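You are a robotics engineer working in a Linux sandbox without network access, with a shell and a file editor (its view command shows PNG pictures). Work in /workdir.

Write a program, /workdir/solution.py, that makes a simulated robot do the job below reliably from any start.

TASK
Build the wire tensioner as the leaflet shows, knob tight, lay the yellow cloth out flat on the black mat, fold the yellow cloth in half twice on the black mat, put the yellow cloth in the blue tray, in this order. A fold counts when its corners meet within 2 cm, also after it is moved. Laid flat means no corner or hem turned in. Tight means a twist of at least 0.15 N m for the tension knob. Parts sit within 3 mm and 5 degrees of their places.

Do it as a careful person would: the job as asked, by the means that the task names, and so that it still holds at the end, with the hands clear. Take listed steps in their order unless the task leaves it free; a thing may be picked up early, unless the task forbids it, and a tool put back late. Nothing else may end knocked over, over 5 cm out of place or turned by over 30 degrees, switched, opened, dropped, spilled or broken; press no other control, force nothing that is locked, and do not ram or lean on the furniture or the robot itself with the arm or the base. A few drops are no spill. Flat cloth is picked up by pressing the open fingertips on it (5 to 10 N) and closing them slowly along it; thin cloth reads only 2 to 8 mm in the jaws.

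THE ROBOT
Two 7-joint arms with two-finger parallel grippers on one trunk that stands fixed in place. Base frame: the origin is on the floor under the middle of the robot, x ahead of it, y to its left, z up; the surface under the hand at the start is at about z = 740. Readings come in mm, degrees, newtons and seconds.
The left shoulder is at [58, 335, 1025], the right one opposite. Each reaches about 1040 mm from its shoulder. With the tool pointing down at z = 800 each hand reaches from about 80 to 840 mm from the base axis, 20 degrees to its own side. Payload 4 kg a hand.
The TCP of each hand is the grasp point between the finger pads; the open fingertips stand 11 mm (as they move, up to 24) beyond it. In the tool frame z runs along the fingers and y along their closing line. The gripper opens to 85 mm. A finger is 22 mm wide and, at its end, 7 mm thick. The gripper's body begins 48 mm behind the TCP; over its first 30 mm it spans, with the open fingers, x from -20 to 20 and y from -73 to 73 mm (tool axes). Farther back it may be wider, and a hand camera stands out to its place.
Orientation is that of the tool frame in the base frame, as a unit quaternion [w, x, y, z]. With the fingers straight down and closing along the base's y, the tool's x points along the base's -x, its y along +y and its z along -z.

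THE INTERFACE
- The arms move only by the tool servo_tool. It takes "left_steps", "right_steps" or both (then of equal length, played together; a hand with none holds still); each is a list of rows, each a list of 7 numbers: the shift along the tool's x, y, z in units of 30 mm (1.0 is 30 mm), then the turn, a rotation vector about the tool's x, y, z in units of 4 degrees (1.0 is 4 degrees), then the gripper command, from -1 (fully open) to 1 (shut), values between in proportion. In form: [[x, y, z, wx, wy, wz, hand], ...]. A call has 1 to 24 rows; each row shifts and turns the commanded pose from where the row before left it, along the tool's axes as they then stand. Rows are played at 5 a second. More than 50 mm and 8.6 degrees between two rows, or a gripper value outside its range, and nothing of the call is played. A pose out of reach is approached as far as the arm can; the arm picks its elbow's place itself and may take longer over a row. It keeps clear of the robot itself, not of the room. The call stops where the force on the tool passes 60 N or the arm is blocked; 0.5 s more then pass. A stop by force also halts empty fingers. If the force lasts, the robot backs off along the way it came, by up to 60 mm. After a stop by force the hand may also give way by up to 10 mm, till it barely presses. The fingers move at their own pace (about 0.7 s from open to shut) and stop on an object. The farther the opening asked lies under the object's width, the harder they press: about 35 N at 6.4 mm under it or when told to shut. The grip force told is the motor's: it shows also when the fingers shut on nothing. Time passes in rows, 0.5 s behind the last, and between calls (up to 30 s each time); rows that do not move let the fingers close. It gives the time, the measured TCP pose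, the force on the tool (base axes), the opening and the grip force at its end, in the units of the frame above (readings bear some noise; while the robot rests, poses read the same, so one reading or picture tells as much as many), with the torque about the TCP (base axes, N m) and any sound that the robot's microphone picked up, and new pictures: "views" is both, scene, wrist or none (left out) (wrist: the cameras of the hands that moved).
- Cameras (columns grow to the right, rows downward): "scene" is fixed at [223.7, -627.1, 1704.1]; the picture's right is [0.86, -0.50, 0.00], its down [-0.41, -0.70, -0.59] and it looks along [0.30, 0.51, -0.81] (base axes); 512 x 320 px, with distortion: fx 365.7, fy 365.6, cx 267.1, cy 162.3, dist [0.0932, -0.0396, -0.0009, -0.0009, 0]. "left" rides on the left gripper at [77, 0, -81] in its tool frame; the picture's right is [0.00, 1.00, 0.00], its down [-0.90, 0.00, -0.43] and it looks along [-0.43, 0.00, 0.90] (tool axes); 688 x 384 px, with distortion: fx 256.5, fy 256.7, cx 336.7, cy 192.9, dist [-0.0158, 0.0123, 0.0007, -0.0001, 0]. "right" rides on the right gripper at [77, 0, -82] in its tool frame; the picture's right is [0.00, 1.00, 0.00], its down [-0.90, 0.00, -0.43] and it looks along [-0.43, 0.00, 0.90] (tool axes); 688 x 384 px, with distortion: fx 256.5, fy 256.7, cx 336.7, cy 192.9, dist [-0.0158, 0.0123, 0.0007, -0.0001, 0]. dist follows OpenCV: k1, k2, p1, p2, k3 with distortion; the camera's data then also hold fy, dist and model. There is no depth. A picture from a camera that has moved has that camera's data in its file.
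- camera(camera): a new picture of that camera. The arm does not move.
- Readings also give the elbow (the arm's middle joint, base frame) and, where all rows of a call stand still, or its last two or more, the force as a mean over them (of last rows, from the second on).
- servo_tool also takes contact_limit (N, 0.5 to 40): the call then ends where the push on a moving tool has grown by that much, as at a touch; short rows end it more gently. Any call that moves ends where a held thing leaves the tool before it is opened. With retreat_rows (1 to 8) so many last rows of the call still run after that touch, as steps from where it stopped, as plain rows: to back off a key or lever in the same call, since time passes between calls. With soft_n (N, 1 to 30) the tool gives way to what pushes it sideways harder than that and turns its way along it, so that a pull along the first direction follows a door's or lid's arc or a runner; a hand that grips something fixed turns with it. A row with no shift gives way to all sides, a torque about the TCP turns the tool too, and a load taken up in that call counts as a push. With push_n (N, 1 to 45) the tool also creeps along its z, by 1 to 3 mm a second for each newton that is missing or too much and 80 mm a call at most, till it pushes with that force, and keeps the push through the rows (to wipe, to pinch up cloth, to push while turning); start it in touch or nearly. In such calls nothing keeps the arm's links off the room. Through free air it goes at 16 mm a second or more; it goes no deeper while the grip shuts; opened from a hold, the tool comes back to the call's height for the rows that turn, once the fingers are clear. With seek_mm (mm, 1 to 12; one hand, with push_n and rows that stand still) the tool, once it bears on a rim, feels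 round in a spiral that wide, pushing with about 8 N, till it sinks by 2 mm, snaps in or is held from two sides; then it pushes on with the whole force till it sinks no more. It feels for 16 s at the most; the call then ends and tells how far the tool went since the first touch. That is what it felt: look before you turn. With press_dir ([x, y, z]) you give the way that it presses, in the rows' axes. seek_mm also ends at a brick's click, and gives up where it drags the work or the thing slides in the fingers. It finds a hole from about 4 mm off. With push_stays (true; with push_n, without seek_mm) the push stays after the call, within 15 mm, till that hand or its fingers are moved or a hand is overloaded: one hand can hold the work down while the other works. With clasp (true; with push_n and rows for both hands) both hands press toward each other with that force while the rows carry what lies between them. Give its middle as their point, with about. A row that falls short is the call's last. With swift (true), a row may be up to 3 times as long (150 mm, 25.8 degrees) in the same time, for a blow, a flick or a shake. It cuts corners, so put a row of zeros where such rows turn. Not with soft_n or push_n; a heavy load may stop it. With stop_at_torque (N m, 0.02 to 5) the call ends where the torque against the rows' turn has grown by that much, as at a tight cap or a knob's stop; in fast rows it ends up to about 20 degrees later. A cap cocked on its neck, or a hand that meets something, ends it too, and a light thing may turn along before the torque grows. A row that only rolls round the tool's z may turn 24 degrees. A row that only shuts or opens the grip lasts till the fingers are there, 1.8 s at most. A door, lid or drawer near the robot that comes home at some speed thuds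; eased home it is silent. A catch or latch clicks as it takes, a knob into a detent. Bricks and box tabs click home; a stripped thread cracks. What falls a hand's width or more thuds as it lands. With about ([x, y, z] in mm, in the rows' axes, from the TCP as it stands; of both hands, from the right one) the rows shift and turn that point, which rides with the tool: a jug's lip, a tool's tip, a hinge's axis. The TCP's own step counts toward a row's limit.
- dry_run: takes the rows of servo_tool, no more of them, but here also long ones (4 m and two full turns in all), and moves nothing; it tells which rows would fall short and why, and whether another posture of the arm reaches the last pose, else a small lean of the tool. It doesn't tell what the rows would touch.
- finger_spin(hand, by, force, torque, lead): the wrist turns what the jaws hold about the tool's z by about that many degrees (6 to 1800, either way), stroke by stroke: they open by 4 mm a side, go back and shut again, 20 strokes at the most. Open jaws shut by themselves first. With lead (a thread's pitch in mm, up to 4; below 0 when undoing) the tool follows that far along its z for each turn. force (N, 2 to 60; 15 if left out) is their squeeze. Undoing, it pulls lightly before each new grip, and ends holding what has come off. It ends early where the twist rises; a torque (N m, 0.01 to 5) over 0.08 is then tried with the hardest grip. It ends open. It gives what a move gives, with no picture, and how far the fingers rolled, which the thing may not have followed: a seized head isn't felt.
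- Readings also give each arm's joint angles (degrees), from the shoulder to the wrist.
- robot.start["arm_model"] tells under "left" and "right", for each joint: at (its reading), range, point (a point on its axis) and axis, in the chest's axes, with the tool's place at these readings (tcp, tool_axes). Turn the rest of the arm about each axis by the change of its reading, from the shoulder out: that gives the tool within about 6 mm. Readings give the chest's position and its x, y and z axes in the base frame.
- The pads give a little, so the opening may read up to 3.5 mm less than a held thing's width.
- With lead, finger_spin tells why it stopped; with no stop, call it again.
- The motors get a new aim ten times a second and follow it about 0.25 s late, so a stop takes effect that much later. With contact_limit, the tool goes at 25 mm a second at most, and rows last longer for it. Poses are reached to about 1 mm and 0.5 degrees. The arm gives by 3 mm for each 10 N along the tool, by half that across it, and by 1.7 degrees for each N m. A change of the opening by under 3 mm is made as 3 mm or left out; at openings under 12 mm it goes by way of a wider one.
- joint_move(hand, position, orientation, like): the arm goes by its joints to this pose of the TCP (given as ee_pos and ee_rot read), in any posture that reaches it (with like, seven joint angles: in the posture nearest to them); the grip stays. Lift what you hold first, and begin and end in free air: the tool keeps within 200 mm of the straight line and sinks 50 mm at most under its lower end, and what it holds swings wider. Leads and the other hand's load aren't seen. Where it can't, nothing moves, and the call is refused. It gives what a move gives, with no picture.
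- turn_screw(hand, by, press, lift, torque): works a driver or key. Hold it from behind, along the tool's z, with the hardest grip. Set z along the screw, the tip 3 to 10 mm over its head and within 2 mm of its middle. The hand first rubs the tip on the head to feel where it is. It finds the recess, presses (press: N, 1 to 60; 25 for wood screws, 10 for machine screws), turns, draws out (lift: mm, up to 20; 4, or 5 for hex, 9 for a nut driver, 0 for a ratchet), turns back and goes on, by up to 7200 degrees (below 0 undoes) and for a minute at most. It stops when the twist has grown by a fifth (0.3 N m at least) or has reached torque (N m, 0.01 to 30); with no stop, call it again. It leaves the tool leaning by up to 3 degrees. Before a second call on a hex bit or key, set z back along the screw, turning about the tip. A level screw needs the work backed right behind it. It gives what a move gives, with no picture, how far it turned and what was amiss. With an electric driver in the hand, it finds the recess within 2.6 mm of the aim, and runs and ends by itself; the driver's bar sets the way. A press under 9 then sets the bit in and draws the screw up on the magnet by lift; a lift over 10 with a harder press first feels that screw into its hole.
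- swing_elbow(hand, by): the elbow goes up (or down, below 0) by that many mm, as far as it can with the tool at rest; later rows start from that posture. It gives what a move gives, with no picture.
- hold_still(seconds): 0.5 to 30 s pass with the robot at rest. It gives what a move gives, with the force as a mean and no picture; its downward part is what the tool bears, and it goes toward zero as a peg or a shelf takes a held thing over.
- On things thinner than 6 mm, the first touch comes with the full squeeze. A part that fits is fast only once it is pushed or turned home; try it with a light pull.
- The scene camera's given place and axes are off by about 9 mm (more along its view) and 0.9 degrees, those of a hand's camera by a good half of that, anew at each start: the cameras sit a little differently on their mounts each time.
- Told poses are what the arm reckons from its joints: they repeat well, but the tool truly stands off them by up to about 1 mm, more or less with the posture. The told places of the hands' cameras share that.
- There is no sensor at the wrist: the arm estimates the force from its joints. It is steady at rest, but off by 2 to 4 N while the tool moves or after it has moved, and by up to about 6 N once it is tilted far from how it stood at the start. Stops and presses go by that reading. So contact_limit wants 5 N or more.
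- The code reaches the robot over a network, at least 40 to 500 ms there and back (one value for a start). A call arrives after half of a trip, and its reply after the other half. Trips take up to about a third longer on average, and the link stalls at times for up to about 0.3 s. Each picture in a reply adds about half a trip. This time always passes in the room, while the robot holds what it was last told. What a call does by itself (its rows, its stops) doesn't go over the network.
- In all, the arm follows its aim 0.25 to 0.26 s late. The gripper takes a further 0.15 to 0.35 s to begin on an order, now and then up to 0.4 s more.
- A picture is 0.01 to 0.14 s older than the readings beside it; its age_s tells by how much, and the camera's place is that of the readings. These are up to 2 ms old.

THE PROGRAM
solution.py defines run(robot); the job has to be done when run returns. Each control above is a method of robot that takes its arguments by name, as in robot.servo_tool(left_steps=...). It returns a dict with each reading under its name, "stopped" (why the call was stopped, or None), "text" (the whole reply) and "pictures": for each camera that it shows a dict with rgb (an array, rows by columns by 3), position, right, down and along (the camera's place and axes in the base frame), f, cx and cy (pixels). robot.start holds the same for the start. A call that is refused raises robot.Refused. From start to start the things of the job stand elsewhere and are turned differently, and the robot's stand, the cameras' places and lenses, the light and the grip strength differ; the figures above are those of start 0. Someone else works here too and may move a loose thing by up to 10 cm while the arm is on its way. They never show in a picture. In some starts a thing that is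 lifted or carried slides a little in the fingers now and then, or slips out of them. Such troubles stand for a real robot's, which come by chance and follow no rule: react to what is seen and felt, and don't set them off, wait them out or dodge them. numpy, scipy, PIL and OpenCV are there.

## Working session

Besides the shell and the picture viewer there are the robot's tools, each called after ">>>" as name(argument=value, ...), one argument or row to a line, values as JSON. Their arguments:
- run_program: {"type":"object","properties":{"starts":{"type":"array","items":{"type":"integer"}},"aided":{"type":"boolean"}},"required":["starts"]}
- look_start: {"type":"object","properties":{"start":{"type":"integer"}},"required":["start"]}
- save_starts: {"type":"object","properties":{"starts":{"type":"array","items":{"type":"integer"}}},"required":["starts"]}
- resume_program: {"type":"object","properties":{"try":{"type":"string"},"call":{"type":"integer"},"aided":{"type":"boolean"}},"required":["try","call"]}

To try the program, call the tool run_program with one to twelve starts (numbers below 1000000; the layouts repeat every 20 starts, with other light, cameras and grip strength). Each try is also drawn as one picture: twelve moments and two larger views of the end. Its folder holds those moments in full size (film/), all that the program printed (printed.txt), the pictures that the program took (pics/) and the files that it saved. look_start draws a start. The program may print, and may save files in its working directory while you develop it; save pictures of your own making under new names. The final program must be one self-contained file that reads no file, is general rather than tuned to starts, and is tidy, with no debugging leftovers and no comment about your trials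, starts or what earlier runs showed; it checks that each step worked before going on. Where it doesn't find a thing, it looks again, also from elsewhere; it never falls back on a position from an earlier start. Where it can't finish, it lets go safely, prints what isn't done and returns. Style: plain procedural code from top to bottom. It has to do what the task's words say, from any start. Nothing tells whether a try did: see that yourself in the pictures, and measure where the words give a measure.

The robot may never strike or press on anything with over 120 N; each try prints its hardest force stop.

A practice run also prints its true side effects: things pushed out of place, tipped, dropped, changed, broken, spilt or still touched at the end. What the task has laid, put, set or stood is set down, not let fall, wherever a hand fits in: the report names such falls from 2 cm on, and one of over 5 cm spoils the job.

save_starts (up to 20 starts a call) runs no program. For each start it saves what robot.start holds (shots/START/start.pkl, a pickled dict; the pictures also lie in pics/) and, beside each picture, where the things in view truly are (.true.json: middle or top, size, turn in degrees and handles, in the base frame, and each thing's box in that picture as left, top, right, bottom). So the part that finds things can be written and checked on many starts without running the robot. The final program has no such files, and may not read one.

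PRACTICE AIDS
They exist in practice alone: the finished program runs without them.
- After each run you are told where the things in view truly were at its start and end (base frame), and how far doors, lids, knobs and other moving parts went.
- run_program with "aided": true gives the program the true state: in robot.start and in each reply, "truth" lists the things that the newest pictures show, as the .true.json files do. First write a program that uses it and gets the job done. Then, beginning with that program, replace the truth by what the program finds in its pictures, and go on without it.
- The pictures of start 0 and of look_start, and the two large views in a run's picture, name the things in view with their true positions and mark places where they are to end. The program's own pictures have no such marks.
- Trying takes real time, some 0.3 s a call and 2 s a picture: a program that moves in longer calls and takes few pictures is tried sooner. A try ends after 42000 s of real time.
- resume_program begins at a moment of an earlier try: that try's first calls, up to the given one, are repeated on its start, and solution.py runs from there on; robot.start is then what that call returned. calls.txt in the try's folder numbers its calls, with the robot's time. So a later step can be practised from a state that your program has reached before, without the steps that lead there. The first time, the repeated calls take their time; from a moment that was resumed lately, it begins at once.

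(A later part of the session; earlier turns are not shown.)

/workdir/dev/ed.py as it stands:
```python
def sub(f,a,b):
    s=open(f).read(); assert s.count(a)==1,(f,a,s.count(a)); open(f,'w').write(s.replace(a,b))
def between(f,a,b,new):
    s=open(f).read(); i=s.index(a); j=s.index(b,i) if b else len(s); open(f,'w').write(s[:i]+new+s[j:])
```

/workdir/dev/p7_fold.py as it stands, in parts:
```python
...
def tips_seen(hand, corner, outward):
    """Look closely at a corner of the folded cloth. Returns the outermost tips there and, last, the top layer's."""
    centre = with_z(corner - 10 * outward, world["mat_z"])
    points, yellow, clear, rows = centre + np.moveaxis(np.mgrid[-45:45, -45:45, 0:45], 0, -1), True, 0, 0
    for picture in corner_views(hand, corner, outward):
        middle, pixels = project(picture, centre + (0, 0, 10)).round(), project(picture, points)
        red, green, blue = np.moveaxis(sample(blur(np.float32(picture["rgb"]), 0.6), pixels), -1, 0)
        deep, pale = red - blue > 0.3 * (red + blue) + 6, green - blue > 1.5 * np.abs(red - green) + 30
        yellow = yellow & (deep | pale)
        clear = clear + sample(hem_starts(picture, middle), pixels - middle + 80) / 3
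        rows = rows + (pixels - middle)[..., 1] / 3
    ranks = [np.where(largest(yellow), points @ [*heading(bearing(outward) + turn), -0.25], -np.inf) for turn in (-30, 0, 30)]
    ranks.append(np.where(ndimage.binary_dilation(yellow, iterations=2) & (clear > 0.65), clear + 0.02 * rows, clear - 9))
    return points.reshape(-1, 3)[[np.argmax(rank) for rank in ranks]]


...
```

```bash
cd /workdir/dev; python3 - <<'E'
from ed import *
f=[x for x in __import__('glob').glob('p7*.py')][0]
sub(f,"""        deep, pale = red - blue > 0.3 * (red + blue) + 6, green - blue > 1.5 * np.abs(red - green) + 30
        yellow = yellow & (deep | pale)
""","""        gleaming = green - blue > 1.3 * np.abs(red - green) + np.minimum(30, 0.5 * (225 - green))
        yellow = yellow & ((red - blue > 0.3 * (red + blue) + 6) | gleaming)
""")
E
python3 gn.py 137_start1056,137_start1048,137_start1040 '[(0,0),(200,0.15),(200,-0.2),(70,0.15),(70,-0.2)]' 2>&1 | cut -c1-200; python3 strip.py /workdir/solution.py; wc -l /workdir/solution.py; mkdir -p old/ctx26; cp p[0-9]*.py old/ctx26/; cp /workdir/solution.py old/ctx26/final_138.py
```

```text
137_start1056 0 0 [422. 442.] cddkpps [10, 10] 8577 dppdsck 21 True True [0.431, 0.996] [7, 4, 9, 1]
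137_start1056 200 0.15 [433.85 465.75] cddkpps [] 10245 dppdsck 20 True False [0.434, 1.005] [10, 4, 9, 4]
137_start1056 200 -0.2 [426. 444.] cddkpps [10] 12502 dppdsck 20 True False [0.43, 0.995] [9, 5, 9, 3]
137_start1056 70 0.15 [422. 442.] cddkpps [10, 10] 8239 dppdsck 21 True True [0.431, 0.997] [8, 4, 10, 1]
137_start1056 70 -0.2 [422. 442.] cddkpps [10, 10] 8241 dppdsck 21 True True [0.431, 0.995] [8, 4, 9, 1]
137_start1048 0 0 [408. 432.] cddkpps [-123, -123, -123, -123] 6777 dppdsck 21 True True [0.471, 0.978] [6, 7, 20, 13]
137_start1048 200 0.15 None cdddpps [57, -123] 7801 dppd-ck 20 True True [0.481, 0.988] [7, 8, 22, 15]
137_start1048 200 -0.2 [412. 432.] cddkpps [-123, -123] 7802 dppd-ck 20 True True [0.474, 0.978] [5, 7, 22, 14]
137_start1048 70 0.15 [410. 432.] cddkpps [57, 57, -123, -123] 6700 dppdsck 21 True True [0.471, 0.979] [6, 8, 21, 14]
137_start1048 70 -0.2 [408. 432.] cddkpps [-123, -123, -123, -123] 6728 dppdsck 21 True True [0.471, 0.979] [7, 6, 21, 13]
137_start1040 0 0 [420. 438.] cddkpps [109, 109] 6669 dppdsck 21 True True [0.379, 0.997] [9, 6, 10, 10]
137_start1040 200 0.15 [426. 440.] cdddkps [109] 7731 dppdsck 20 True True [0.339, 0.914] [7, 6, 11, 10]
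137_start1040 200 -0.2 [422. 440.] cdddkps [109] 9187 dppdsck 20 True True [0.343, 0.974] [8, 7, 10, 8]
137_start1040 70 0.15 [422. 440.] cddkpps [109, 109] 6497 dppdsck 20 True True [0.379, 0.994] [10, 6, 11, 12]
137_start1040 70 -0.2 [422. 440.] cddkpps [109, 109] 6569 dppdsck 20 True True [0.142, 0.415] [7, 5, 10, 10]
undefined: []
unused: []
long lines: [] lines 2531
2531 /workdir/solution.py
```

>>> run_program(
  starts=[204,205,206,207,208,209,210,211,212,213,214,215],
)

```text
start 204: the program ran to its end; ended at 2348 s after 1056 calls; force stops 0; side effects: none; picture: runs/138_start204/film.png
truly, at the start (base frame, mm): tensioner foot middle [449.0, -151.0, 793.0], turned -47.0 degrees; pressure disc middle [615.0, -355.0, 744.0], turned 159.0 degrees; felt pad middle [322.0, -369.0, 745.0], turned 55.0 degrees; felt pad middle [251.0, -208.0, 745.0], turned -72.0 degrees; pressure disc middle [372.0, -280.0, 744.0], turned -3.0 degrees; buffer sleeve middle [503.0, -319.0, 751.0], turned 49.0 degrees; thrust collar middle [314.0, -231.0, 744.0], turned -3.0 degrees; tension knob middle [619.0, -211.0, 748.0], turned 51.0 degrees; yellow cloth middle [699.0, 408.0, 760.0], its own corners [[774.0, 438.0, 781.0], [691.0, 516.0, 745.0], [601.0, 392.0, 776.0], [690.0, 315.0, 745.0]], 25% lying open; black mat top [445.0, 100.0, 742.0], turned -90.0 degrees; tray top [351.0, 457.0, 744.0], turned -91.0 degrees; blue tray middle [351.0, 457.0, 752.0], turned -91.0 degrees; white tub middle [699.0, 410.0, 760.0], turned -127.0 degrees
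truly, at the end (base frame, mm): tensioner foot middle [444.0, -151.0, 793.0], turned -42.0 degrees; pressure disc middle [444.0, -152.0, 795.0], turned 165.0 degrees; felt pad middle [444.0, -151.0, 776.0], turned 62.0 degrees; pressure disc middle [444.0, -151.0, 767.0], turned 2.0 degrees; buffer sleeve middle [444.0, -152.0, 810.0], turned 136.0 degrees; tension knob middle [444.0, -152.0, 838.0], turned 26.0 degrees; yellow cloth middle [359.0, 459.0, 751.0], its own corners [[297.0, 372.0, 747.0], [305.0, 377.0, 745.0], [307.0, 374.0, 755.0], [303.0, 374.0, 748.0]], 26% lying open; black mat top [445.0, 100.0, 742.0], turned -90.0 degrees; tray top [348.0, 454.0, 744.0], turned -91.0 degrees; blue tray middle [348.0, 454.0, 752.0], turned -91.0 degrees; white tub middle [699.0, 410.0, 760.0], turned -127.0 degrees

start 205: the program ran to its end; ended at 3305 s after 1519 calls; force stops 0; side effects: none; picture: runs/138_start205/film.png
truly, at the start (base frame, mm): tensioner foot middle [416.0, -389.0, 791.0], turned -11.0 degrees; pressure disc middle [308.0, -316.0, 744.0], turned -61.0 degrees; felt pad middle [314.0, -499.0, 745.0], turned 151.0 degrees; felt pad middle [328.0, -237.0, 745.0], turned 141.0 degrees; pressure disc middle [483.0, -291.0, 744.0], turned 178.0 degrees; buffer sleeve middle [630.0, -233.0, 751.0], turned -5.0 degrees; thrust collar middle [573.0, -306.0, 744.0], turned -107.0 degrees; tension knob middle [632.0, -436.0, 748.0], turned 125.0 degrees; yellow cloth middle [627.0, 359.0, 760.0], its own corners [[671.0, 427.0, 781.0], [558.0, 443.0, 745.0], [556.0, 290.0, 776.0], [673.0, 278.0, 745.0]], 24% lying open; black mat top [445.0, 0.0, 742.0], turned -90.0 degrees; tray top [366.0, 401.0, 744.0],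 turned -83.0 degrees; tensioner leaflet middle [794.0, -417.0, 873.0], turned -87.0 degrees
truly, at the end (base frame, mm): tensioner foot middle [417.0, -388.0, 791.0], turned -11.0 degrees; pressure disc middle [417.0, -388.0, 794.0], turned -62.0 degrees; felt pad middle [417.0, -388.0, 775.0], turned 153.0 degrees; felt pad middle [417.0, -388.0, 785.0], turned 111.0 degrees; pressure disc middle [417.0, -388.0, 766.0], turned -180.0 degrees; buffer sleeve middle [417.0, -388.0, 809.0], turned -9.0 degrees; tension knob middle [417.0, -388.0, 837.0], turned 105.0 degrees; yellow cloth middle [371.0, 414.0, 751.0], its own corners [[318.0, 317.0, 747.0], [323.0, 321.0, 745.0], [325.0, 327.0, 753.0], [322.0, 330.0, 753.0]], 26% lying open; black mat top [445.0, 0.0, 742.0], turned -90.0 degrees; tray top [366.0, 401.0, 744.0], turned -83.0 degrees; blue tray middle [366.0, 401.0, 752.0], turned -83.0 degrees; white tub middle [624.0, 361.0, 760.0], turned -92.0 degrees

start 206: the program ran to its end; ended at 2115 s after 851 calls; force stops 0; side effects: none; picture: runs/138_start206/film.png
truly, at the start (base frame, mm): tensioner foot middle [398.0, -208.0, 791.0], turned -16.0 degrees; pressure disc middle [503.0, -188.0, 744.0], turned 84.0 degrees; felt pad middle [689.0, -308.0, 745.0], turned 39.0 degrees; felt pad middle [696.0, -168.0, 745.0], turned -150.0 degrees; pressure disc middle [487.0, -310.0, 744.0], turned 32.0 degrees; buffer sleeve middle [622.0, -183.0, 751.0], turned 45.0 degrees; thrust collar middle [594.0, -267.0, 744.0], turned -107.0 degrees; tension knob middle [392.0, -325.0, 748.0], turned 127.0 degrees; yellow cloth middle [707.0, 457.0, 760.0], its own corners [[756.0, 522.0, 781.0], [644.0, 546.0, 745.0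], [632.0, 393.0, 776.0], [748.0, 373.0, 745.0]], 24% lying open; black mat top [545.0, 100.0, 742.0], turned -90.0 degrees; tray top [474.0, 465.0, 744.0], turned -96.0 degrees; blue tray middle [474.0, 465.0, 752.0], turned -96.0 degrees
truly, at the end (base frame, mm): tensioner foot middle [397.0, -207.0, 791.0], turned -15.0 degrees; pressure disc middle [397.0, -207.0, 794.0], turned 36.0 degrees; tension knob middle [397.0, -207.0, 837.0], turned 84.0 degrees; yellow cloth middle [479.0, 471.0, 753.0], its own corners [[422.0, 392.0, 745.0], [421.0, 392.0, 747.0], [419.0, 389.0, 750.0], [421.0, 391.0, 757.0]], 25% lying open; black mat top [545.0, 100.0, 742.0], turned -90.0 degrees; blue tray middle [474.0, 465.0, 752.0], turned -96.0 degrees; white tub middle [706.0, 458.0, 760.0], turned -95.0 degrees

start 207: the program ran to its end; ended at 1686 s after 725 calls; force stops 0; side effects: tn cloth on the floor; picture: runs/138_start207/film.png
truly, at the start (base frame, mm): tensioner foot middle [486.0, -234.0, 791.0], turned 132.0 degrees; pressure disc middle [556.0, -361.0, 744.0], turned -122.0 degrees; felt pad middle [447.0, -463.0, 745.0], turned -173.0 degrees; felt pad middle [431.0, -367.0, 745.0], turned 151.0 degrees; pressure disc middle [716.0, -202.0, 744.0], turned 176.0 degrees; buffer sleeve middle [775.0, -232.0, 751.0], turned 165.0 degrees; thrust collar middle [585.0, -473.0, 744.0], turned -74.0 degrees; tension knob middle [659.0, -416.0, 748.0], turned 99.0 degrees; yellow cloth middle [771.0, 382.0, 760.0], its own corners [[839.0, 426.0, 781.0], [742.0, 486.0, 745.0], [679.0, 346.0, 776.0], [781.0, 289.0, 745.0]], 24% lying open; black mat top [595.0, 50.0, 742.0], turned -90.0 degrees; tray top [502.0, 408.0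, 744.0], turned -91.0 degrees; blue tray middle [502.0, 408.0, 752.0], turned -91.0 degrees
truly, at the end (base frame, mm): tensioner foot middle [487.0, -234.0, 791.0], turned 132.0 degrees; pressure disc middle [487.0, -234.0, 794.0], turned -122.0 degrees; tension knob middle [487.0, -234.0, 837.0], turned 72.0 degrees; yellow cloth middle [306.0, -119.0, 11.0], its own corners [[481.0, -38.0, 2.0], [277.0, -94.0, 53.0], [262.0, -175.0, 35.0], [392.0, -189.0, 1.0]], 38% lying open; black mat top [595.0, 50.0, 742.0], turned -90.0 degrees; tray top [502.0, 410.0, 744.0], turned -91.0 degrees; blue tray middle [502.0, 410.0, 752.0], turned -91.0 degrees
Not done: lay the cloth out flat, fold the cloth twice, put the cloth in the tray (the yellow cloth was not found).

start 208: the program ran to its end; ended at 1650 s after 788 calls; force stops 0; side effects: none; picture: runs/138_start208/film.png
truly, at the start (base frame, mm): tensioner foot middle [299.0, -270.0, 791.0], turned 57.0 degrees; pressure disc middle [535.0, -383.0, 744.0], turned -142.0 degrees; felt pad middle [616.0, -297.0, 745.0], turned -73.0 degrees; felt pad middle [419.0, -187.0, 746.0], turned 84.0 degrees; pressure disc middle [332.0, -376.0, 744.0], turned -38.0 degrees; buffer sleeve middle [493.0, -266.0, 751.0], turned 159.0 degrees; thrust collar middle [358.0, -438.0, 744.0], turned 125.0 degrees; tension knob middle [493.0, -190.0, 748.0], turned 89.0 degrees; yellow cloth middle [733.0, 326.0, 760.0], its own corners [[756.0, 403.0, 781.0], [643.0, 388.0, 745.0], [684.0, 240.0, 776.0], [799.0, 260.0, 745.0]], 25% lying open; black mat top [445.0, 50.0, 742.0], turned -90.0 degrees; tray top [369.0, 403.0, 744.0], turned -91.0 degrees; blue tray middle [369.0, 403.0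, 752.0], turned -91.0 degrees; tensioner leaflet middle [791.0, -278.0, 873.0], turned -96.0 degrees
truly, at the end (base frame, mm): tensioner foot middle [300.0, -270.0, 791.0], turned 56.0 degrees; pressure disc middle [300.0, -270.0, 794.0], turned -144.0 degrees; felt pad middle [300.0, -270.0, 785.0], turned -78.0 degrees; felt pad middle [300.0, -270.0, 775.0], turned 80.0 degrees; pressure disc middle [300.0, -270.0, 766.0], turned -60.0 degrees; buffer sleeve middle [300.0, -270.0, 809.0], turned 155.0 degrees; tension knob middle [300.0, -270.0, 837.0], turned 63.0 degrees; yellow cloth middle [366.0, 409.0, 754.0], its own corners [[292.0, 333.0, 747.0], [303.0, 334.0, 754.0], [301.0, 332.0, 745.0], [303.0, 327.0, 746.0]], 24% lying open; black mat top [445.0, 50.0, 742.0], turned -90.0 degrees; tray top [369.0, 403.0, 744.0], turned -91.0 degrees; blue tray middle [369.0, 403.0, 752.0], turned -91.0 degrees

start 209: the program ran to its end; ended at 5259 s after 1980 calls; force stops 0; side effects: none; picture: runs/138_start209/film.png
truly, at the start (base frame, mm): tensioner foot middle [307.0, -328.0, 793.0], turned -114.0 degrees; pressure disc middle [574.0, -379.0, 744.0], turned -83.0 degrees; felt pad middle [567.0, -441.0, 745.0], turned 128.0 degrees; felt pad middle [344.0, -442.0, 745.0], turned 28.0 degrees; pressure disc middle [482.0, -363.0, 744.0], turned -120.0 degrees; buffer sleeve middle [570.0, -521.0, 751.0], turned -25.0 degrees; thrust collar middle [432.0, -520.0, 744.0], turned 115.0 degrees; tension knob middle [344.0, -547.0, 748.0], turned 75.0 degrees; yellow cloth middle [635.0, 286.0, 760.0], its own corners [[691.0, 345.0, 781.0], [583.0, 381.0, 745.0], [553.0, 231.0, 776.0], [666.0, 198.0, 745.0]], 24%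 lying open; black mat top [445.0, -50.0, 742.0], turned -90.0 degrees; tray top [368.0, 315.0, 744.0], turned -93.0 degrees; blue tray middle [368.0, 315.0, 752.0], turned -93.0 degrees; white tub middle [634.0, 287.0, 760.0], turned -102.0 degrees
truly, at the end (base frame, mm): tensioner foot middle [307.0, -328.0, 793.0], turned -112.0 degrees; pressure disc middle [307.0, -327.0, 767.0], turned -86.0 degrees; pressure disc middle [307.0, -327.0, 795.0], turned -114.0 degrees; tension knob middle [307.0, -328.0, 838.0], turned 23.0 degrees; yellow cloth middle [434.0, -29.0, 744.0], its own corners [[572.0, -214.0, 743.0], [290.0, -188.0, 743.0], [296.0, 146.0, 743.0], [574.0, 114.0, 760.0]], 97% lying open; black mat top [445.0, -50.0, 742.0], turned -90.0 degrees; tray top [364.0, 315.0, 744.0], turned -93.0 degrees; blue tray middle [364.0, 315.0, 752.0], turned -93.0 degrees; white tub middle [634.0, 287.0, 760.0], turned -102.0 degrees
Not done: lay the cloth out flat, fold the cloth twice, put the cloth in the tray (the cloth does not lie flat).

start 210: the program ran to its end; ended at 962 s after 480 calls; force stops 0; side effects: none; picture: runs/138_start210/film.png
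truly, at the start (base frame, mm): tensioner foot middle [468.0, -150.0, 793.0], turned -10.0 degrees; pressure disc middle [525.0, -419.0, 744.0], turned -177.0 degrees; felt pad middle [356.0, -339.0, 745.0], turned 144.0 degrees; felt pad middle [588.0, -216.0, 745.0], turned 177.0 degrees; pressure disc middle [494.0, -319.0, 744.0], turned 139.0 degrees; buffer sleeve middle [736.0, -186.0, 751.0], turned -16.0 degrees; thrust collar middle [748.0, -394.0, 744.0], turned -44.0 degrees; tension knob middle [676.0, -169.0, 748.0], turned -130.0 degrees; yellow cloth middle [824.0, 419.0, 760.0], its own corners [[891.0, 464.0, 781.0], [793.0, 523.0, 745.0], [732.0, 382.0, 776.0], [835.0, 326.0, 745.0]], 24% lying open; black mat top [545.0, 100.0, 742.0], turned -90.0 degrees; tray top [477.0, 448.0, 744.0], turned -89.0 degrees; blue tray middle [477.0, 448.0, 752.0], turned -89.0 degrees
truly, at the end (base frame, mm): tensioner foot middle [469.0, -150.0, 793.0], turned -11.0 degrees; pressure disc middle [469.0, -150.0, 795.0], turned -158.0 degrees; tension knob middle [469.0, -151.0, 838.0], turned -159.0 degrees; yellow cloth middle [485.0, 453.0, 751.0], its own corners [[431.0, 369.0, 745.0], [436.0, 369.0, 746.0], [425.0, 368.0, 746.0], [436.0, 364.0, 748.0]], 26% lying open; black mat top [545.0, 100.0, 742.0], turned -90.0 degrees; tray top [479.0, 449.0, 744.0], turned -88.0 degrees; blue tray middle [479.0, 449.0, 752.0], turned -88.0 degrees

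start 211: the program ran to its end; ended at 1557 s after 684 calls; force stops 0; side effects: none; picture: runs/138_start211/film.png
truly, at the start (base frame, mm): tensioner foot middle [377.0, -185.0, 793.0], turned 2.0 degrees; pressure disc middle [500.0, -486.0, 744.0], turned 14.0 degrees; felt pad middle [464.0, -330.0, 745.0], turned 40.0 degrees; felt pad middle [308.0, -296.0, 745.0], turned -94.0 degrees; pressure disc middle [470.0, -114.0, 746.0], turned 4.0 degrees; buffer sleeve middle [507.0, -191.0, 751.0], turned 63.0 degrees; thrust collar middle [348.0, -447.0, 744.0], turned 102.0 degrees; tension knob middle [540.0, -364.0, 748.0], turned 173.0 degrees; yellow cloth middle [688.0, 352.0, 760.0], its own corners [[736.0, 417.0, 781.0], [624.0, 440.0, 745.0], [613.0, 286.0, 776.0], [730.0, 268.0, 745.0]], 25% lying open; black mat top [445.0, 50.0, 742.0], turned -90.0 degrees; tray top [378.0, 431.0, 744.0], turned -87.0 degrees; blue tray middle [378.0, 431.0, 752.0], turned -87.0 degrees
truly, at the end (base frame, mm): tensioner foot middle [377.0, -184.0, 793.0], turned -1.0 degrees; pressure disc middle [377.0, -185.0, 795.0], turned 52.0 degrees; felt pad middle [377.0, -184.0, 776.0], turned -85.0 degrees; pressure disc middle [377.0, -184.0, 767.0], turned 5.0 degrees; buffer sleeve middle [377.0, -185.0, 810.0], turned 62.0 degrees; tension knob middle [377.0, -186.0, 838.0], turned 155.0 degrees; yellow cloth middle [380.0, 441.0, 753.0], its own corners [[329.0, 347.0, 752.0], [340.0, 354.0, 760.0], [334.0, 351.0, 745.0], [331.0, 349.0, 747.0]], 26% lying open; tray top [378.0, 431.0, 744.0], turned -87.0 degrees; blue tray middle [378.0, 431.0, 752.0], turned -87.0 degrees; white tub middle [686.0, 353.0, 760.0], turned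 -95.0 degrees

start 212: the program ran to its end; ended at 1603 s after 780 calls; force stops 0; side effects: none; picture: runs/138_start212/film.png
truly, at the start (base frame, mm): tensioner foot middle [411.0, -223.0, 791.0], turned -16.0 degrees; pressure disc middle [368.0, -351.0, 744.0], turned -94.0 degrees; felt pad middle [426.0, -445.0, 745.0], turned -41.0 degrees; felt pad middle [451.0, -339.0, 745.0], turned -40.0 degrees; pressure disc middle [633.0, -401.0, 744.0], turned -124.0 degrees; buffer sleeve middle [563.0, -366.0, 751.0], turned 67.0 degrees; thrust collar middle [556.0, -221.0, 744.0], turned -55.0 degrees; tension knob middle [513.0, -309.0, 748.0], turned 173.0 degrees; yellow cloth middle [759.0, 366.0, 760.0], its own corners [[760.0, 447.0, 781.0], [656.0, 399.0, 745.0], [736.0, 269.0, 776.0], [841.0, 322.0, 745.0]], 25% lying open; black mat top [495.0, 50.0, 742.0], turned -90.0 degrees; tray top [417.0, 417.0, 744.0], turned -96.0 degrees; blue tray middle [417.0, 417.0, 752.0], turned -96.0 degrees; white tub middle [757.0, 366.0, 760.0], turned -59.0 degrees; tensioner leaflet middle [862.0, -350.0, 873.0], turned -89.0 degrees
truly, at the end (base frame, mm): tensioner foot middle [411.0, -222.0, 791.0], turned -15.0 degrees; pressure disc middle [412.0, -222.0, 794.0], turned -89.0 degrees; pressure disc middle [411.0, -222.0, 766.0], turned -110.0 degrees; tension knob middle [411.0, -222.0, 837.0], turned 151.0 degrees; yellow cloth middle [424.0, 424.0, 751.0], its own corners [[355.0, 344.0, 745.0], [364.0, 348.0, 745.0], [360.0, 345.0, 750.0], [360.0, 342.0, 748.0]], 25% lying open; black mat top [495.0, 50.0, 742.0], turned -90.0 degrees; tray top [416.0, 418.0, 744.0], turned -96.0 degrees; blue tray middle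 [416.0, 418.0, 752.0], turned -96.0 degrees

start 213: the program ran to its end; ended at 1639 s after 710 calls; force stops 0; side effects: none; picture: runs/138_start213/film.png
truly, at the start (base frame, mm): tensioner foot middle [551.0, -277.0, 791.0], turned 122.0 degrees; pressure disc middle [424.0, -169.0, 744.0], turned 81.0 degrees; felt pad middle [355.0, -140.0, 745.0], turned -130.0 degrees; felt pad middle [510.0, -389.0, 745.0], turned 39.0 degrees; pressure disc middle [271.0, -157.0, 744.0], turned 4.0 degrees; buffer sleeve middle [372.0, -198.0, 751.0], turned 7.0 degrees; thrust collar middle [437.0, -300.0, 744.0], turned -31.0 degrees; tension knob middle [420.0, -361.0, 748.0], turned -113.0 degrees; yellow cloth middle [720.0, 406.0, 760.0], its own corners [[746.0, 483.0, 781.0], [632.0, 470.0, 745.0], [669.0, 321.0, 776.0], [785.0, 338.0, 745.0]], 24% lying open; black mat top [445.0, 100.0, 742.0], turned -90.0 degrees; tray top [371.0, 449.0, 744.0], turned -98.0 degrees; blue tray middle [371.0, 449.0, 752.0], turned -98.0 degrees; tensioner leaflet middle [780.0, -209.0, 873.0], turned -99.0 degrees; white tub middle [719.0, 406.0, 760.0], turned -77.0 degrees
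truly, at the end (base frame, mm): tensioner foot middle [552.0, -276.0, 791.0], turned 122.0 degrees; pressure disc middle [552.0, -276.0, 794.0], turned 45.0 degrees; felt pad middle [552.0, -276.0, 775.0], turned -131.0 degrees; felt pad middle [552.0, -276.0, 785.0], turned 43.0 degrees; pressure disc middle [552.0, -276.0, 766.0], turned 8.0 degrees; buffer sleeve middle [552.0, -276.0, 809.0], turned 13.0 degrees; tension knob middle [552.0, -276.0, 837.0], turned -142.0 degrees; yellow cloth middle [366.0, 450.0, 753.0], its own corners [[296.0, 376.0, 747.0], [300.0, 374.0, 748.0], [307.0, 367.0, 750.0], [301.0, 363.0, 751.0]], 26% lying open; black mat top [445.0, 100.0, 742.0], turned -90.0 degrees; tray top [368.0, 446.0, 744.0], turned -98.0 degrees; blue tray middle [368.0, 446.0, 752.0], turned -98.0 degrees

start 214: the program ran to its end; ended at 2691 s after 1072 calls; force stops 0; side effects: none; picture: runs/138_start214/film.png
truly, at the start (base frame, mm): tensioner foot middle [469.0, -342.0, 791.0], turned -137.0 degrees; pressure disc middle [577.0, -414.0, 744.0], turned 88.0 degrees; felt pad middle [513.0, -531.0, 745.0], turned 113.0 degrees; felt pad middle [735.0, -361.0, 745.0], turned 47.0 degrees; pressure disc middle [594.0, -339.0, 744.0], turned -137.0 degrees; buffer sleeve middle [679.0, -408.0, 751.0], turned -51.0 degrees; thrust collar middle [675.0, -245.0, 744.0], turned 8.0 degrees; tension knob middle [735.0, -263.0, 748.0], turned -120.0 degrees; yellow cloth middle [756.0, 369.0, 760.0], its own corners [[794.0, 441.0, 781.0], [679.0, 446.0, 745.0], [692.0, 293.0, 776.0], [810.0, 292.0, 745.0]], 25% lying open; black mat top [595.0, 0.0, 742.0], turned -90.0 degrees; tray top [526.0, 374.0, 744.0],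 turned -86.0 degrees; blue tray middle [526.0, 374.0, 752.0], turned -86.0 degrees; white tub middle [755.0, 370.0, 760.0], turned -86.0 degrees
truly, at the end (base frame, mm): tensioner foot middle [470.0, -342.0, 791.0], turned -136.0 degrees; pressure disc middle [471.0, -342.0, 794.0], turned 92.0 degrees; felt pad middle [470.0, -342.0, 775.0], turned 53.0 degrees; pressure disc middle [470.0, -342.0, 766.0], turned -131.0 degrees; buffer sleeve middle [470.0, -342.0, 809.0], turned -47.0 degrees; tension knob middle [470.0, -342.0, 837.0], turned -149.0 degrees; yellow cloth middle [525.0, 378.0, 751.0], its own corners [[478.0, 289.0, 745.0], [486.0, 293.0, 745.0], [484.0, 283.0, 751.0], [484.0, 283.0, 745.0]], 26% lying open; black mat top [595.0, 0.0, 742.0], turned -90.0 degrees; tray top [523.0, 369.0, 744.0], turned -85.0 degrees; blue tray middle [523.0, 369.0, 752.0], turned -85.0 degrees

start 215: the program ran to its end; ended at 1883 s after 937 calls; force stops 0; side effects: none; picture: runs/138_start215/film.png
truly, at the start (base frame, mm): tensioner foot middle [311.0, -273.0, 793.0], turned -67.0 degrees; pressure disc middle [297.0, -438.0, 744.0], turned 42.0 degrees; felt pad middle [401.0, -449.0, 745.0], turned 71.0 degrees; felt pad middle [575.0, -293.0, 745.0], turned -100.0 degrees; pressure disc middle [495.0, -333.0, 744.0], turned -114.0 degrees; buffer sleeve middle [505.0, -233.0, 751.0], turned -129.0 degrees; thrust collar middle [410.0, -293.0, 744.0], turned -27.0 degrees; tension knob middle [604.0, -419.0, 748.0], turned 144.0 degrees; yellow cloth middle [691.0, 329.0, 760.0], its own corners [[744.0, 391.0, 781.0], [634.0, 421.0, 745.0], [612.0, 269.0, 776.0], [727.0, 243.0, 745.0]], 24% lying open; black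 mat top [445.0, 0.0, 742.0], turned -90.0 degrees; tray top [378.0, 378.0, 744.0], turned -87.0 degrees; blue tray middle [378.0, 378.0, 752.0], turned -87.0 degrees
truly, at the end (base frame, mm): tensioner foot middle [312.0, -272.0, 793.0], turned -66.0 degrees; pressure disc middle [312.0, -272.0, 795.0], turned 46.0 degrees; felt pad middle [311.0, -271.0, 776.0], turned -96.0 degrees; pressure disc middle [311.0, -271.0, 767.0], turned -112.0 degrees; buffer sleeve middle [312.0, -272.0, 810.0], turned -123.0 degrees; tension knob middle [312.0, -273.0, 838.0], turned 112.0 degrees; yellow cloth middle [384.0, 385.0, 751.0], its own corners [[323.0, 300.0, 745.0], [326.0, 300.0, 746.0], [333.0, 299.0, 749.0], [338.0, 300.0, 751.0]], 26% lying open; black mat top [445.0, 0.0, 742.0], turned -90.0 degrees; tray top [378.0, 378.0, 744.0], turned -87.0 degrees; blue tray middle [378.0, 378.0, 752.0], turned -87.0 degrees; white tub middle [688.0, 330.0, 760.0], turned -100.0 degrees
```

```bash
cd /workdir/dev
cat pv.py; ls /workdir/runs/138_start207/pics | grep png | tail -40 | tr '\n' ' '; tail -60 /workdir/runs/138_start207/calls.txt | cut -c1-150
```

```text
# pv.py RUN_startN first count [cols] [px]: mat views of a production run
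exec(open('/workdir/dev/off.py').read())
def ppic(f,gap=85.):
    p=json.load(open(f[:-4]+'.json')); p={k:(np.array(v) if isinstance(v,list) else v) for k,v in p.items()}
    p.update(rgb=np.ascontiguousarray(cv2.imread(f)[...,::-1]),hand='left' if 'left' in f else 'right',gap=gap,file=f,truth={}); return p
def plist(run): return sorted([f for f in glob.glob(f'/workdir/runs/{run}/pics/*.png') if 'scene' not in f],key=lambda f:int(os.path.basename(f).split('_')[0]))
def views(run):
    fs=plist(run); J=[json.load(open(f[:-4]+'.json')) for f in fs]; out=[]
    for a,b,ja,jb in zip(fs,fs[1:],J,J[1:]):
        if 'left' in a and 'right' in b and abs(ja['position'][2]-1120)<12 and abs(jb['position'][2]-1120)<12 and abs(ja['position'][1]-jb['position'][1]-200)<25: out.append((a,b))
    return out
def setup(run):
    fs=plist(run)[2:12]; P=[ppic(f) for f in fs]
    for h in HANDS: arm[h]['mount']=np.zeros(6)
    world['mat']=find_mat(P[:2])
if __name__=='__main__':
    run=sys.argv[1]; V=views(run); setup(run); print(len(V),world['mat']); ims=[]; a,n=int(sys.argv[2]),int(sys.argv[3]); px=int(sys.argv[5]) if len(sys.argv)>5 else 150
    for k,(l,r) in list(enumerate(V))[a:a+n]:
        P=[ppic(l),ppic(r)]; im,o=fused(P,half=240,scale=1.5); im=cv2.resize(im[::-1,::-1],(px,px),interpolation=cv2.INTER_AREA)
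        cv2.putText(im,f'{k} '+os.path.basename(l).split('_')[0],(2,10),0,0.35,(255,255,255),1); ims.append(im)
    mont(ims,'/workdir/tmp/m.png',int(sys.argv[4]) if len(sys.argv)>4 else 12)
631_right.png 634_left.png 636_left.png 638_left.png 641_right.png 643_right.png 645_right.png 653_left.png 660_left.png 662_left.png 664_left.png 669_left.png 673_left.png 674_right.png 677_right.png 679_right.png 681_right.png 684_left.png 687_left.png 693_left.png 700_left.png 706_left.png 707_right.png 718_left.png 719_right.png 728_left.png 729_right.png 739_left.png 740_right.png 749_left.png 750_right.png 759_left.png 760_right.png 771_left.png 772_right.png 775_left.png 778_left.png 781_left.png 784_right.png 787_right.png 666 1519.8 s camera
667 1523.5 s servo_tool
668 1530.2 s servo_tool
669 1533.0 s servo_tool
670 1536.8 s servo_tool
671 1542.5 s servo_tool
672 1547.6 s servo_tool
673 1550.4 s servo_tool
674 1554.4 s servo_tool
675 1554.9 s camera
676 1555.7 s camera
677 1559.4 s servo_tool
678 1564.6 s servo_tool
679 1566.7 s servo_tool
680 1570.5 s servo_tool
681 1576.3 s servo_tool
682 1581.0 s servo_tool
683 1583.1 s servo_tool
684 1587.2 s servo_tool
685 1587.7 s camera
686 1588.5 s camera
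687 1591.5 s servo_tool
688 1596.8 s servo_tool
689 1598.9 s servo_tool
690 1602.8 s servo_tool
691 1608.6 s servo_tool
692 1613.3 s servo_tool
693 1615.8 s servo_tool
694 1619.2 s servo_tool
695 1619.8 s camera
696 1620.6 s camera
697 1624.2 s servo_tool
698 1628.8 s servo_tool
699 1630.9 s servo_tool
700 1634.8 s servo_tool
701 1640.4 s servo_tool
702 1642.1 s servo_tool
703 1643.6 s servo_tool
704 1650.0 s servo_tool
705 1651.9 s servo_tool
706 1652.4 s camera
707 1653.2 s camera
708 1656.8 s servo_tool
709 1659.5 s servo_tool
710 1660.1 s camera
711 1662.3 s servo_tool
712 1665.0 s servo_tool
713 1665.5 s camera
714 1667.0 s servo_tool
715 1670.5 s servo_tool
716 1671.0 s camera
717 1673.8 s servo_tool
718 1676.1 s servo_tool
719 1676.7 s camera
720 1678.8 s servo_tool
721 1680.9 s servo_tool
722 1681.5 s camera
723 1683.5 s servo_tool
724 1684.6 s servo_tool
725 1686.3 s servo_tool
```

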